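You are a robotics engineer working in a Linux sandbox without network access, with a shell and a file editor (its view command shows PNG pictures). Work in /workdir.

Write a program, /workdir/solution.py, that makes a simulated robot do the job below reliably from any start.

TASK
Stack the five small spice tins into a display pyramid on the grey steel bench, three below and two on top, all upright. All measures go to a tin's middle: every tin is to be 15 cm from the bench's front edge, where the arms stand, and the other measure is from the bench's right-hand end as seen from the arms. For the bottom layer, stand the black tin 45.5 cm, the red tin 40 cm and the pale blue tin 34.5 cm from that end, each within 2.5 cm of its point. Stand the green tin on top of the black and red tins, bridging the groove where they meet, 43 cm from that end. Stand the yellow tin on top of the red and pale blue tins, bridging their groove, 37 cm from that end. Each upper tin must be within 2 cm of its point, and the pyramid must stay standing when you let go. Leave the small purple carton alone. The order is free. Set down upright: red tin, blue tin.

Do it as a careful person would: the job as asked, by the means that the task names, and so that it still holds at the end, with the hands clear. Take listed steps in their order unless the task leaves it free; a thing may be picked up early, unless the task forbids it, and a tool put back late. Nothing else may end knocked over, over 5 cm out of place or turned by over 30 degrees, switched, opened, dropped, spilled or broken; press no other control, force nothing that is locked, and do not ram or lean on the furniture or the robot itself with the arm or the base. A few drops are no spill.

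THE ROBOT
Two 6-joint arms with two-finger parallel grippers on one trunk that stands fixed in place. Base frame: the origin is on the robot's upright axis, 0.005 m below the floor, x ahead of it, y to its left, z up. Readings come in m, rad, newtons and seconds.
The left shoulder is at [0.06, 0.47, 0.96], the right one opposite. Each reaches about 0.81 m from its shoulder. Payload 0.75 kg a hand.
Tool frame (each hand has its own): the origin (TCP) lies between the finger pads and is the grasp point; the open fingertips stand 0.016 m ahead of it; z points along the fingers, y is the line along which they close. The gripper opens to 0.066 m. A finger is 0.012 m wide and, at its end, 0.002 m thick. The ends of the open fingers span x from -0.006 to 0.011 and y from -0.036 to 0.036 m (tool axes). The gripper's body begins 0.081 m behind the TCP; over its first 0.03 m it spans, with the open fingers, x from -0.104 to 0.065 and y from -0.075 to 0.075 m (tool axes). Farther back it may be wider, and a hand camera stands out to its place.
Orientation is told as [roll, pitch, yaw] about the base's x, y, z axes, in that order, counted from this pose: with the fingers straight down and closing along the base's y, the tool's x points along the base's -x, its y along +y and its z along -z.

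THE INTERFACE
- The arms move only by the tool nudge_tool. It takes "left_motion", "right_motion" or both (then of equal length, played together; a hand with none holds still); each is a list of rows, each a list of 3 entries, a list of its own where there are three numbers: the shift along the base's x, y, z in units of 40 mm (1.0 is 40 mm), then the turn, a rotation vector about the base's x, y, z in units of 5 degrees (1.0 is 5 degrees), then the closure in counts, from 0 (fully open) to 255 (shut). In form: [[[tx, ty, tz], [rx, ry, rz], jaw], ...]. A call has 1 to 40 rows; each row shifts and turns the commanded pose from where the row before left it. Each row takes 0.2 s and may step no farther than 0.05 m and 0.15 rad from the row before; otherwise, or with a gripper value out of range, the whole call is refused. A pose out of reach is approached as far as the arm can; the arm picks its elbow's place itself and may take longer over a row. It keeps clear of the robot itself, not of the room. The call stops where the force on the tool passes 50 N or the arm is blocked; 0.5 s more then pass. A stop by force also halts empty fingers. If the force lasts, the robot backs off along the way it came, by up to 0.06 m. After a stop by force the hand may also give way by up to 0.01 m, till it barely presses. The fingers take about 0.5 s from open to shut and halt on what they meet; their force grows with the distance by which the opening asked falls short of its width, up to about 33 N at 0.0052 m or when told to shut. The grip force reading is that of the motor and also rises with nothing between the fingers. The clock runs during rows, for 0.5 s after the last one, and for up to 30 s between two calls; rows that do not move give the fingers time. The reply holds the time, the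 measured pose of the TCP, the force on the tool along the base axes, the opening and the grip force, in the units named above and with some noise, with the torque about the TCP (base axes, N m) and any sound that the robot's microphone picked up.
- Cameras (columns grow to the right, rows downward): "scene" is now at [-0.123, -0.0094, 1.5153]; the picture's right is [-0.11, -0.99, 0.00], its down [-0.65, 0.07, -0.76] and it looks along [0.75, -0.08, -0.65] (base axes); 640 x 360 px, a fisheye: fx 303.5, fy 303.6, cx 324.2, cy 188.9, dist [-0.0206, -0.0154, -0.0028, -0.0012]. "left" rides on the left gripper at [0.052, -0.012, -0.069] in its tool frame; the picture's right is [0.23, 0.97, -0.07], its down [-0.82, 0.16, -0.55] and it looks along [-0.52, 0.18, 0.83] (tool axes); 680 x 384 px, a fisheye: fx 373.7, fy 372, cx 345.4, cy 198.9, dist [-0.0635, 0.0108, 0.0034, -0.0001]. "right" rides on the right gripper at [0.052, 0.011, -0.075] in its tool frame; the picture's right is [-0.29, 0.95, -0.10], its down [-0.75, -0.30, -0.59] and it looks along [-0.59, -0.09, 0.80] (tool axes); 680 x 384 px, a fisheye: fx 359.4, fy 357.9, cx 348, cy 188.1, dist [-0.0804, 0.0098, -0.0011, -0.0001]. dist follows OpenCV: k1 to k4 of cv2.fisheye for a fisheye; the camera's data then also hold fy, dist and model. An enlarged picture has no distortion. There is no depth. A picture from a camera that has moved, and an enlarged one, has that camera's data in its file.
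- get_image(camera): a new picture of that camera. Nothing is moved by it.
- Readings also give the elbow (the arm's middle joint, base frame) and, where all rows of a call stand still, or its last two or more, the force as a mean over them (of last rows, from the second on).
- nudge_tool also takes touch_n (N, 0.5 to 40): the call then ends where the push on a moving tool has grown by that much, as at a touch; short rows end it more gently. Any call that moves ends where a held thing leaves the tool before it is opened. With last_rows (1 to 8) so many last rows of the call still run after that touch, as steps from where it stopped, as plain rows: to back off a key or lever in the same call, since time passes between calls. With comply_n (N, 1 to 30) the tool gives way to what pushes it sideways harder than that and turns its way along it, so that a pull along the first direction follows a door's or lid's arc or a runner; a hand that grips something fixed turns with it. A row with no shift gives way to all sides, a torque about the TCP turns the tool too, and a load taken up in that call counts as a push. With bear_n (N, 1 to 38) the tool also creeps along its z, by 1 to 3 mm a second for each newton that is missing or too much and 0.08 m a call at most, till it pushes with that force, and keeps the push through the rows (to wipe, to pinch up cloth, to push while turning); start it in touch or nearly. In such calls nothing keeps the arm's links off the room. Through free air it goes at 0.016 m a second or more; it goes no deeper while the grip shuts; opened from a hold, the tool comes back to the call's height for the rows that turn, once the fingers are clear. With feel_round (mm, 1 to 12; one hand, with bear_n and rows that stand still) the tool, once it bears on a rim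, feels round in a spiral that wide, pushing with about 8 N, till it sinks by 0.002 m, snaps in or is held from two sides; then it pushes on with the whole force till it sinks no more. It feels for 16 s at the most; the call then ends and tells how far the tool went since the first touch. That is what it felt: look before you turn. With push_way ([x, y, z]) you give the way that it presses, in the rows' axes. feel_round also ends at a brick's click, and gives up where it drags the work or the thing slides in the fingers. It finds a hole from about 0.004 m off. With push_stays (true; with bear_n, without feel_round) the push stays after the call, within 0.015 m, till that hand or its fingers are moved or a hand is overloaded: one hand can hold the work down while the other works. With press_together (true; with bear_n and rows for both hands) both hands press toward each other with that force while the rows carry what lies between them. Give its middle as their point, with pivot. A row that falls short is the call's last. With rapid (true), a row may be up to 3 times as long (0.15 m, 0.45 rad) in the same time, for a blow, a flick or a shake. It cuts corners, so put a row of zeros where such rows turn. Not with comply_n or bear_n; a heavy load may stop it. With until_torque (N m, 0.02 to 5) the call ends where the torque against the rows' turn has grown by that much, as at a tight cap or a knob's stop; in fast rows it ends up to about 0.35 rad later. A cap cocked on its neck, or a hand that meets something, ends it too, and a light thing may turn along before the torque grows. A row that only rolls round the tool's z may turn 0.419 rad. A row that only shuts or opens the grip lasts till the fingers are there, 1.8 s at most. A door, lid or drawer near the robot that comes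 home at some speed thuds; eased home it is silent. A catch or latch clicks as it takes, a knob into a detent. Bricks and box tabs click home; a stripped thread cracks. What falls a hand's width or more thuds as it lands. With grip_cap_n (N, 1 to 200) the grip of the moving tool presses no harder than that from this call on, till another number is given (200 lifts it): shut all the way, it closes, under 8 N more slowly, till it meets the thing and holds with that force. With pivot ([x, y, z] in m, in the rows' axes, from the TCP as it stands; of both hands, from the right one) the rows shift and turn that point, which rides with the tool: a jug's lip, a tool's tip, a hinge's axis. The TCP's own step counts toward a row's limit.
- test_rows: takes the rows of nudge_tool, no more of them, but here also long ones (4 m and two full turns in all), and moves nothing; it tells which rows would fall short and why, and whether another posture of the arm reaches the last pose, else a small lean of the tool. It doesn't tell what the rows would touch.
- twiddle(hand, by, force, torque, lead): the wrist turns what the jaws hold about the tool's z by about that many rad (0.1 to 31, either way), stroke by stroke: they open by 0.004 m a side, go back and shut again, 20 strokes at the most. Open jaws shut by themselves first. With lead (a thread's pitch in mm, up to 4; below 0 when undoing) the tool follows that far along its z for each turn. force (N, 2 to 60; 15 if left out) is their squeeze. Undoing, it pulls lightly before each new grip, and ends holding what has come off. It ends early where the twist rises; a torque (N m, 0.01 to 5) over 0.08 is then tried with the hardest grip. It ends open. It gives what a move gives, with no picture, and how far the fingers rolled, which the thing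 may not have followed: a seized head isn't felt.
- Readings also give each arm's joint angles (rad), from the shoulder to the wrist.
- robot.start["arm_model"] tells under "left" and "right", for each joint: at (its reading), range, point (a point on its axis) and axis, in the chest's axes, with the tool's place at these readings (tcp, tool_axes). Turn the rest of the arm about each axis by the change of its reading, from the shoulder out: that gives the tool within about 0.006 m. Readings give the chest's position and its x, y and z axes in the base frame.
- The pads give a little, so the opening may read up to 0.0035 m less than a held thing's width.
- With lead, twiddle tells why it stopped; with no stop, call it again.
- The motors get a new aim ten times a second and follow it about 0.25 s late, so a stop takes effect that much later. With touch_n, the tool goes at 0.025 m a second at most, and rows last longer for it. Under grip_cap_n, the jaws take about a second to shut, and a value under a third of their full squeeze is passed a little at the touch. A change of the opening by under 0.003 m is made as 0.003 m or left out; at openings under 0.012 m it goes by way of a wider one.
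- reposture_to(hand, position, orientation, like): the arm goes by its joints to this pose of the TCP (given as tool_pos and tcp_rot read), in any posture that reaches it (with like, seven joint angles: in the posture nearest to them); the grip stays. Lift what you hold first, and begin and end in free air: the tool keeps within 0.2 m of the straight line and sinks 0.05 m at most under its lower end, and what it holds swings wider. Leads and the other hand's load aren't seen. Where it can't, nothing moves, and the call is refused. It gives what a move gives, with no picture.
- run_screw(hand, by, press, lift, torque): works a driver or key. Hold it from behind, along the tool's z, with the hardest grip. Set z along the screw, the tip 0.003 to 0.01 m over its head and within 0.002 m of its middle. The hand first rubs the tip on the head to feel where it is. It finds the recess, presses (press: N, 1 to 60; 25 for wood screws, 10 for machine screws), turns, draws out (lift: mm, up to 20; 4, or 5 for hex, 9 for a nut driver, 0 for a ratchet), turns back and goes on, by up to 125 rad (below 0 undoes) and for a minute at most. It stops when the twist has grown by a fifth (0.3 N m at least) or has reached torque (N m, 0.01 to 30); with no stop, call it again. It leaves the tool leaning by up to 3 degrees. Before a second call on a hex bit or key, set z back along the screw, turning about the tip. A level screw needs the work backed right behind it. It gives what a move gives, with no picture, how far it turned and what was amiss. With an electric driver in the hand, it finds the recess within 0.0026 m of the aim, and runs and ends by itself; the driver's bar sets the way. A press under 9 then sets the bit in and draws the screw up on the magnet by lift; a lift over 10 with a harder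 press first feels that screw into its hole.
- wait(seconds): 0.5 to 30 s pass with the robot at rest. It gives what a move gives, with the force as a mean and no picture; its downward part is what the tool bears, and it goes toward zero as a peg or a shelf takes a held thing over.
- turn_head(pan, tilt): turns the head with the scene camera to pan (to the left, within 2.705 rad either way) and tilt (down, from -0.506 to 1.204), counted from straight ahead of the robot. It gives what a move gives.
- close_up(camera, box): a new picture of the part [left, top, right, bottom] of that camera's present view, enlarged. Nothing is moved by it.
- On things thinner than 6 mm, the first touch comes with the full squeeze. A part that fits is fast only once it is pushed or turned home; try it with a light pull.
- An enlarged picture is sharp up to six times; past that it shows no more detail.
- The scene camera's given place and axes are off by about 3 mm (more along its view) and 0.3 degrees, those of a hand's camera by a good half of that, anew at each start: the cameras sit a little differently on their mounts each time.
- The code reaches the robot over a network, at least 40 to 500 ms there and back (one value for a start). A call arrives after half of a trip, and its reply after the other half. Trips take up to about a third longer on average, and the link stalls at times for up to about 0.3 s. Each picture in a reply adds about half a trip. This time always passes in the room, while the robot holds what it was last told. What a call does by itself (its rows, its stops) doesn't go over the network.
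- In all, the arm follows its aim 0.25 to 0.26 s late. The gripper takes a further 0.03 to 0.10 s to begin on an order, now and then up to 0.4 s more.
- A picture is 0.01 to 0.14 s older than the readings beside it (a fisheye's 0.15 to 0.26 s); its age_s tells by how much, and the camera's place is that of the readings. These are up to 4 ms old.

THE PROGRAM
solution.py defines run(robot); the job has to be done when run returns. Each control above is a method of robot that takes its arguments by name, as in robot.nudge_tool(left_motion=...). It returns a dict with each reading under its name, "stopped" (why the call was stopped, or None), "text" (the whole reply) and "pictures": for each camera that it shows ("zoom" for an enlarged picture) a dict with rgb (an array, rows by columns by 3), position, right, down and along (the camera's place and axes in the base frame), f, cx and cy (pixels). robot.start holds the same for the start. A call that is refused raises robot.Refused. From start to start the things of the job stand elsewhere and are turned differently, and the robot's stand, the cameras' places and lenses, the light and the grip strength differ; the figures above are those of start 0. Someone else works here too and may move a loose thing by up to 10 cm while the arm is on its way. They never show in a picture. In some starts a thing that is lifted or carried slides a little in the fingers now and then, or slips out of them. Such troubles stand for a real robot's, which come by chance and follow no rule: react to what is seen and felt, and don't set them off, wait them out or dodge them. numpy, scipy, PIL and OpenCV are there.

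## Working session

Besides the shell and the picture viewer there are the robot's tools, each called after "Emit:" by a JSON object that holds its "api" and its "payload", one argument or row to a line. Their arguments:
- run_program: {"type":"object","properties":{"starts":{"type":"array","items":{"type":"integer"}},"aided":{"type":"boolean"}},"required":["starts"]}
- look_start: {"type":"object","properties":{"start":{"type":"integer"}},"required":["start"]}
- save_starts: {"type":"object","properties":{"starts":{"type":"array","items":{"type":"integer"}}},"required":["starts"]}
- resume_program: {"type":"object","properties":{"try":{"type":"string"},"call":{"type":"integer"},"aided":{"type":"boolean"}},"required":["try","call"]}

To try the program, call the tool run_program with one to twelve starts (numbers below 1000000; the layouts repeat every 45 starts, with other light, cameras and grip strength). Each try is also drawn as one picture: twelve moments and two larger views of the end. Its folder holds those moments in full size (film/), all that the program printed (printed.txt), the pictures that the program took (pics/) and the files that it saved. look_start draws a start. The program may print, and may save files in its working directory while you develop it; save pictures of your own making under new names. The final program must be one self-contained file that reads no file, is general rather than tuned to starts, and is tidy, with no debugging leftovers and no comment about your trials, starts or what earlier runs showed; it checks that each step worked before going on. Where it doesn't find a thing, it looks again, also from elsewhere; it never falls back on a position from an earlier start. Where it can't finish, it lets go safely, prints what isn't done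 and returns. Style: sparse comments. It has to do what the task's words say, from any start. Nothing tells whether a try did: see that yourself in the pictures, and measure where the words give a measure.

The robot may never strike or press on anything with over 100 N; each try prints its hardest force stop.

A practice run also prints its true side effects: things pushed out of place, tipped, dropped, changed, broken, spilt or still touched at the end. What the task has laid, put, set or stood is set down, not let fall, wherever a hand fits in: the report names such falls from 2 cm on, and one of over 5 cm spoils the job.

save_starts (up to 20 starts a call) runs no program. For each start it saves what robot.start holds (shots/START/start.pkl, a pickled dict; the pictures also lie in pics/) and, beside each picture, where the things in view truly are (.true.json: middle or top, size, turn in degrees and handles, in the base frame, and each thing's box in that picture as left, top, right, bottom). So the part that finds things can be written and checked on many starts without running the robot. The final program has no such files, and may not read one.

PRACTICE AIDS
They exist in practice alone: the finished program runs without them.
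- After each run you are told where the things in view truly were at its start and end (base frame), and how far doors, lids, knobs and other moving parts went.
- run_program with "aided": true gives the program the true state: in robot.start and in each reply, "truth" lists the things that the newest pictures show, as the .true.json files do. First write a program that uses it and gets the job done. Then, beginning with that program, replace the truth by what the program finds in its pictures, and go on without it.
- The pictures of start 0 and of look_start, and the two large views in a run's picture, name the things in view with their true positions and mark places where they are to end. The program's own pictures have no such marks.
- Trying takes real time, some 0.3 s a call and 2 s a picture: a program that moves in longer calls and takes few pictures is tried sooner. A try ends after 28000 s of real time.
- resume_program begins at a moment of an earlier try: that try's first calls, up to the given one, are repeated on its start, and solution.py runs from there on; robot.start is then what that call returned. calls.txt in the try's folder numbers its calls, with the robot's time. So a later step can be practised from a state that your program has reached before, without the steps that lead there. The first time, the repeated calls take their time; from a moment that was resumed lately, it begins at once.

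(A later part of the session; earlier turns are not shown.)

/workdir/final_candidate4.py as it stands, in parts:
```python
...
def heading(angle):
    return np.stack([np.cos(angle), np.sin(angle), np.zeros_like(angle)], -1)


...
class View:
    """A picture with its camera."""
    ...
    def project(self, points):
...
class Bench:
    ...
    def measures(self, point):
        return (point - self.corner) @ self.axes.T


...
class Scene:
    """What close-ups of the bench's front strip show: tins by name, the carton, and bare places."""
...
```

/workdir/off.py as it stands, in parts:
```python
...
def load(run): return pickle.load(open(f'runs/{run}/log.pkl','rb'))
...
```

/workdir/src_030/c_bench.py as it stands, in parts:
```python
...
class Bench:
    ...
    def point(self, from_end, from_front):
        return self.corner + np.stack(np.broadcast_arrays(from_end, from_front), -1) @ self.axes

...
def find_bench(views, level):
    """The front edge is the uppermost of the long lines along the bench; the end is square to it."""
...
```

View /workdir/runs/030_start476159/film.png

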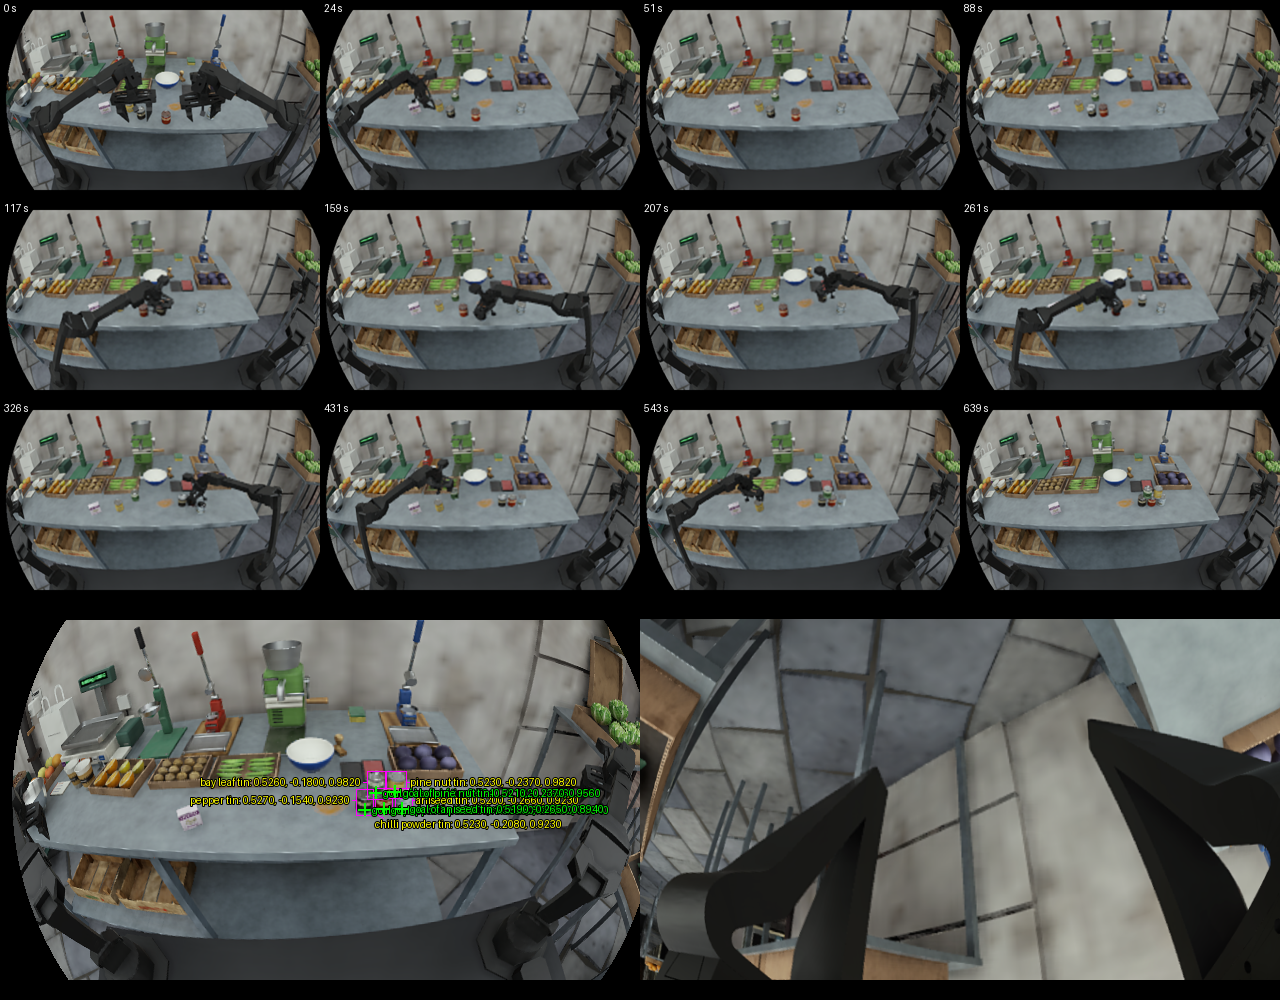

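```bash
cd /workdir && export OMP_NUM_THREADS=1 && cat src/c_bench.py && cat > t_edge.py <<'E'
from t_un import *
def pics(run):
    Z=sorted(int(f.split('_')[0]) for f in os.listdir(f'runs/{run}/pics') if f.endswith('zoom.png'))
    def pic(n):
        p=json.load(open(f'runs/{run}/pics/{n:03d}_zoom.json')); p['rgb']=cv2.imread(f'runs/{run}/pics/{n:03d}_zoom.png')[...,::-1]; return p
    return Z,pic
if __name__=='__main__':
  ims=[]
  for run in ('030_start287091','029_start861246'):
    Z,pic=pics(run); V=[S.View(pic(n)) for n in Z[:3]]
    b=S.find_bench(V,.899); sc=S.Scene([S.View(pic(n)) for n in Z[3:7]],b,.023,[],{},.0008)
    tr=dict(black=(.475,.089),red=(.453,-.003),blue=(.514,-.358),green=(.552,.118),yellow=(.525,.188))
    print(run,'yaw',np.degrees(b.yaw),'ref err',((b.point(.27,.15)[:2]-[.584,-.334])*1000).round(1),{n:((t.centre[:2]-tr[n])*1000).round(1).tolist() for n,t in sc.tins.items()})
    im=pic(Z[0])['rgb'][...,::-1].copy()
    for p in [b.point(0,d) for d in np.arange(0,.5,.02)]+[b.point(d,0) for d in np.arange(0,.5,.02)]:
        cv2.circle(im,tuple(np.round(V[0].project(p)).astype(int).tolist()),2,(0,255,255),-1)
    ims.append(im)
  cv2.imwrite('v/edge.png',np.hstack([i[:min(j.shape[0] for j in ims)] for i in ims]))
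E
python3 t_edge.py
```

```text
# ---------------------------------------------------------------- the bench and what is on it

@dataclass
class Bench:
    """The top's front right corner, and the heading from the front edge to the back."""
    corner: np.ndarray
    yaw: float

    @property
    def axes(self):
        return heading(np.array([self.yaw + np.pi / 2, self.yaw]))

    def point(self, from_end, from_front):
        return self.corner + np.stack(np.broadcast_arrays(from_end, from_front), -1) @ self.axes

    def measures(self, point):
        return (point - self.corner) @ self.axes.T


def line_profile(views, points, way):
    """Edge strength along the direction way at each point."""
    total, count = np.zeros(points.shape[:-1]), np.zeros(points.shape[:-1])
    for view in views:
        pixels = view.project(points)
        normals = unit(view.project(points + 1e-3 * way) - pixels)[..., ::-1] * [1, -1]
        seen = view.inside(pixels)
        total += view.edges(pixels, normals, 1.0) * seen
        count += seen
    return total / np.maximum(count, 1)


def find_bench(views, level):
    """The front edge is the uppermost of the long lines along the bench; the end is square to it."""
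    origin = np.array([0.0, 0.0, level])
    depths, spans = np.arange(0.2, 0.66, 0.001), np.arange(-0.4, 0.5, 0.006)

    def front_profile(yaw):
        frame = Bench(origin, yaw)
        return line_profile(views, frame.point(spans, depths[:, None]), frame.axes[0]).mean(1)

    yaw = 0.0
    for step, count in ((0.006, 45), (0.0006, 8)):
        yaw = max(yaw + step * np.arange(-count, count + 1), key=lambda a: (front_profile(a).clip(0) ** 4).sum())
    profile = front_profile(yaw)
    profile -= ndimage.grey_opening(profile, 15)
    strongest = profile.argmax()
    lines = [k for k in range(strongest, min(strongest + 75, len(depths)))
             if profile[k] > 0.08 and profile[k] == profile[max(k - 6, 0):k + 7].max()]
    if not lines:
        return None
    around = slice(max(lines[-1] - 4, 0), lines[-1] + 5)
    frame = Bench(Bench(origin, yaw).point(0, np.average(depths[around], weights=profile[around])), yaw)

    ends = np.arange(-0.9, -0.25, 0.001)
    side = line_profile(views, frame.point(ends[:, None], np.arange(0.005, 0.45, 0.003)), frame.axes[1])
    side = np.minimum(side[:, :55].mean(1), side.mean(1))
    return Bench(frame.point(ends[side.argmax()], 0), yaw) if side.max() > 0.2 else None
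030_start287091 yaw 4.572203205143969 ref err [-5.1  5.1] {'black': [0.7, -6.5], 'yellow': [0.7, -7.8], 'red': [0.1, -5.8], 'green': [0.3, -7.3], 'blue': [-4.4, -1.5]}
029_start861246 yaw 5.294130027008807 ref err [-3.   0.2] {'black': [-1.3, 3.0], 'red': [-1.0, 2.2], 'yellow': [-2.2, 3.4], 'green': [-1.4, 3.2], 'blue': [0.4, -0.2]}
```

View /workdir/v/edge.png

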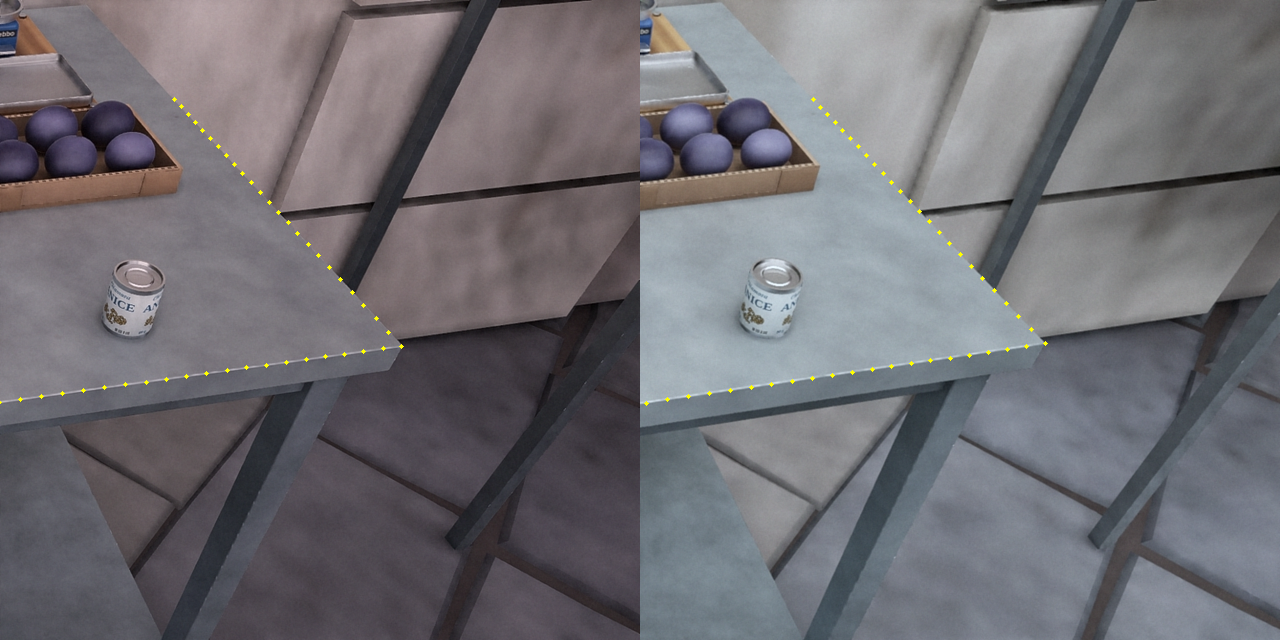

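```bash
cd /workdir && export OMP_NUM_THREADS=1 && cat > t_bias.py <<'E'
from t_edge import *
import glob
N={'pepper tin':'black','chilli powder tin':'red','aniseed tin':'blue','bay leaf tin':'green','pine nut tin':'yellow'}
def truth(k):
    T={}
    for f in glob.glob(f'shots/{k%45}/**/*.true.json',recursive=True):
        d=json.load(open(f)); d=d if isinstance(d,list) else d.get('things',d)
        for t in d: T[t['name']]=t
    return T
seen=set(); E=[]
for run in sorted((r[5:] for r in glob.glob('runs/*')),reverse=True):
    try: k=int(run.split('start')[1])
    except ValueError: continue
    if k in seen: continue
    T=truth(k)
    if 'packing bench corner' not in T: continue
    try:
        Z,pic=pics(run); c=T['packing bench corner']; top=np.array(c['top'])
        b=S.find_bench([S.View(pic(n)) for n in Z[:3]],top[2]); sc=S.Scene([S.View(pic(n)) for n in Z[3:7]],b,.023,[],{},.0008)
    except Exception as e: continue
    seen.add(k); yaw=np.radians([v for kk,v in c.items() if 'turn' in kk or 'yaw' in kk][0]); A=S.heading(np.array([yaw+np.pi,yaw+np.pi/2]))
    P=np.array([[*(m:=np.array([.27,.15])+A@(np.array(T[n]['middle'])-top)),*(m-b.measures(sc.tins[v].centre))] for n,v in N.items() if n in T and v in sc.tins])
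    P=P[np.abs(P[:,2:]).max(1)<.03]
    if len(P)<4: continue
    q=np.linalg.lstsq(np.c_[P[:,0],P[:,0]**2],P[:,2],rcond=None)[0]
    E.append([k,1000*(q@[.4,.16]),1000*np.polyval(np.polyfit(P[:,0],P[:,3],1),.4)])
E=np.array(E); np.set_printoptions(precision=2,suppress=True)
print(len(E),'mean',E[:,1:].mean(0),'sd',E[:,1:].std(0)); print(E[np.argsort(-np.abs(E[:,1]))[:5]])
E
timeout 570 python3 t_bias.py 2>&1 | tail -12
```

```text
Traceback (most recent call last):
  File "/workdir/t_bias.py", line 22, in <module>
    P=np.array([[*(m:=np.array([.27,.15])+A@(np.array(T[n]['middle'])-top)),*(m-b.measures(sc.tins[v].centre))] for n,v in N.items() if n in T and v in sc.tins])
                                                      ~~~~^^^^^^^^^^
KeyError: 'middle'
```

```bash
cd /workdir && ls shots/0 shots/0/pics; head -c 700 $(ls shots/0/pics/*scene*.true.json | head -1) | tr -d ' \n'; echo; python3 - <<'E'
import json,glob
d=json.load(open(glob.glob('/workdir/shots/0/pics/*scene*.true.json')[0]))
d=d if isinstance(d,list) else d['things']
for t in d[:4]: print(t)
E
```

```text
shots/0:
pics
start.pkl

shots/0/pics:
000_left.json
000_left.png
000_left.true.json
000_right.json
000_right.png
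000_right.true.json
000_scene.json
000_scene.png
000_scene.true.json
{"time_s":0.0,"things":[{"name":"peppertin","centre":[0.527,0.108,0.934],"size":[0.046,0.046,0.059],"yaw":-83.0,"tilt":0,"foot_top_z":[0.905,0.964],"box":[250,188,269,213]},{"name":"packingbenchcorner","top":[0.657,-0.383,0.905],"size":[0.44,0.24],"yaw":-83.0},{"name":"chillipowdertin","centre":[0.533,0.026,0.934],"size":[0.046,0.046,0.059],"yaw":-13.0,"tilt":0,"foot_top_z":[0.905,0.964],"box":[278,183,296,209]},{"name":"aniseedtin","centre":[0.573,-0.269,0.934],"size":[0.046,0.046,0.059],"yaw":-83.0,"tilt":0,"foot_top_z":[0.905,0.964],"box":[375,169,392,193]},{"name":"bayleaftin","centre":[0.616,0.09
{'name': 'pepper tin', 'centre': [0.527, 0.108, 0.934], 'size': [0.046, 0.046, 0.059], 'yaw': -83.0, 'tilt': 0, 'foot_top_z': [0.905, 0.964], 'box': [250, 188, 269, 213]}
{'name': 'packing bench corner', 'top': [0.657, -0.383, 0.905], 'size': [0.44, 0.24], 'yaw': -83.0}
{'name': 'chilli powder tin', 'centre': [0.533, 0.026, 0.934], 'size': [0.046, 0.046, 0.059], 'yaw': -13.0, 'tilt': 0, 'foot_top_z': [0.905, 0.964], 'box': [278, 183, 296, 209]}
{'name': 'aniseed tin', 'centre': [0.573, -0.269, 0.934], 'size': [0.046, 0.046, 0.059], 'yaw': -83.0, 'tilt': 0, 'foot_top_z': [0.905, 0.964], 'box': [375, 169, 392, 193]}
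```

```bash
cd /workdir && export OMP_NUM_THREADS=1 && sed -i "s/T\[n\]\['middle'\]/T[n]['centre']/" t_bias.py && timeout 570 python3 t_bias.py 2>&1 | tail -12
```

```text
84 mean [ 1.43 -0.14] sd [2.91 1.09]
[[287091.        9.58     -0.22]
 [    13.        8.66      0.3 ]
 [401234.        6.67      1.41]
 [452790.        6.37      1.44]
 [    14.        5.67      1.65]]
```

View /workdir/runs/030_start912805/film.png

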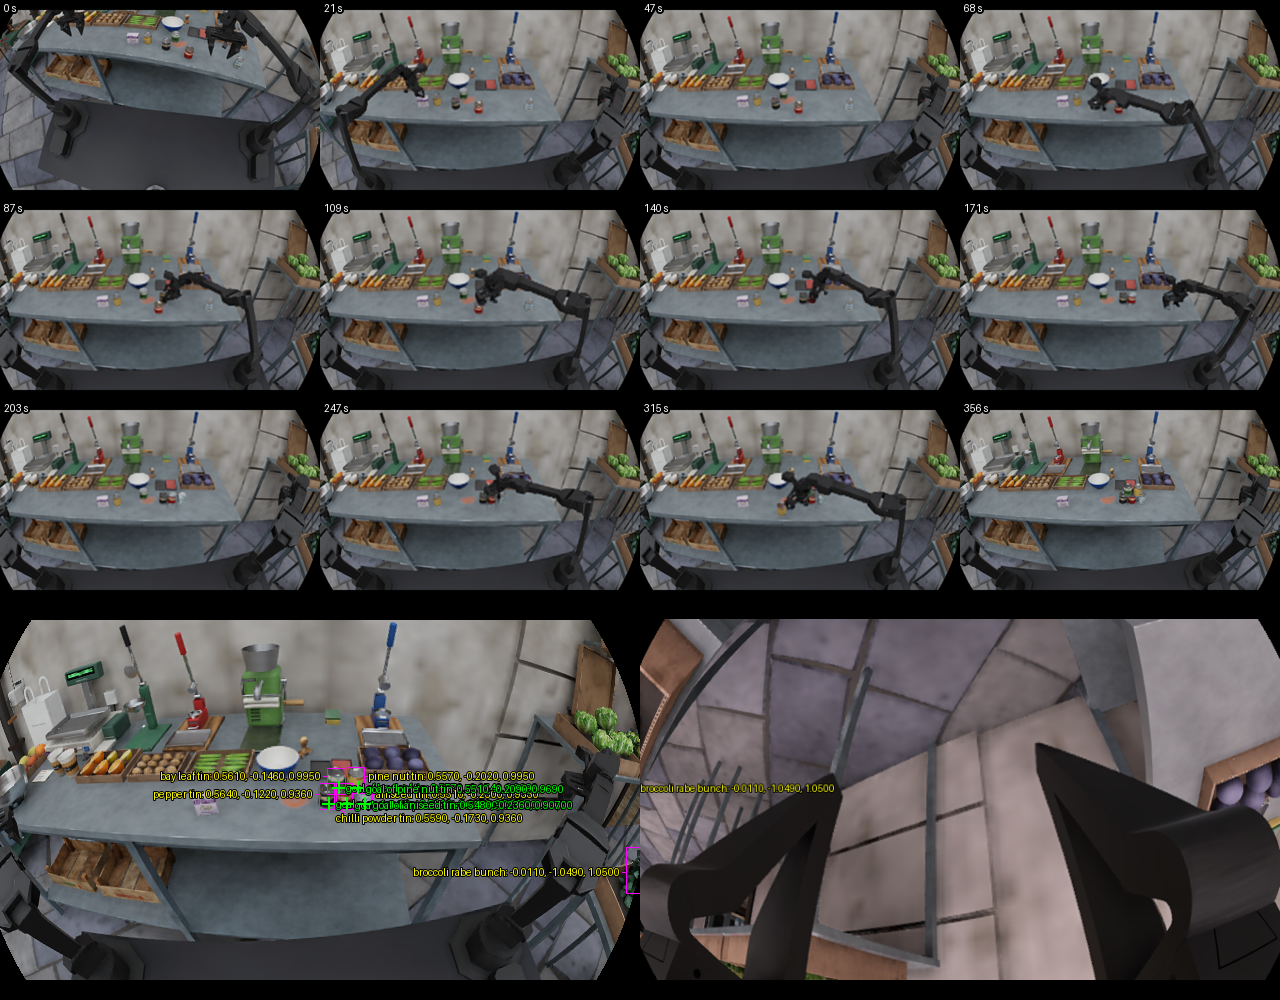

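```bash
cd /workdir && md5sum solution.py runs/030_start729311/solution.py && grep -n "#" solution.py | cut -c1-150 | head -40
```

```text
52dac781e56322da6cca6f8192e265d7  solution.py
52dac781e56322da6cca6f8192e265d7  runs/030_start729311/solution.py
17:# The job, in building order: distance from the bench's right end, and the tins underneath.
27:# ---------------------------------------------------------------- geometry and pictures
115:# ---------------------------------------------------------------- tins in pictures
117:SLENDERNESS = 2.58  # a tin's height in radii
119:# Three bands of each label against the bench's grey, as logarithms: brightness, red/green, blue/green.
188:FULL_OUTLINE = 80  # so many of its points have to show for a full score
353:# ---------------------------------------------------------------- the bench and what is on it
536:# ---------------------------------------------------------------- the arms
537:# A pose is (x, y, z, yaw, tilt): the fingers close on a level line and lean by tilt from straight down toward yaw.
540:SWING_FRICTION = 0.0025  # rad by which the first joint lags
541:SHOULDER_SAG, SHOULDER_FRICTION = 0.044, 0.044  # the second joint's lag for each metre that the wrist stands out
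644:        self.sliding = np.zeros(2)  # which way the first two joints last went, from -1 to 1
747:        lead[0] *= not self.stopped  # a stop sets the command to the measured pose
823:# ---------------------------------------------------------------- planning
825:# Tried in turn: the room that is kept round the hand, and how far above its middle a tin is gripped.
827:FINGER_LIFT = 0.045  # takes the fingertips from a grip to above the lid
828:GRIP_ANGLES = np.radians(np.arange(-180, 180, 5))  # of the fingers against the way from a tin's lid to its foot
1051:# ---------------------------------------------------------------- the job
1055:USUAL_BENCH_HEIGHT, USUAL_RADIUS = 0.9, 0.023  # first guesses; both are measured before anything is touched
1078:    # Looking
1195:    # Handling
1232:        arm.trim[2] = max(arm.trim[2], -0.003)  # on the way down the arm sags by itself
1339:    # Deciding
```

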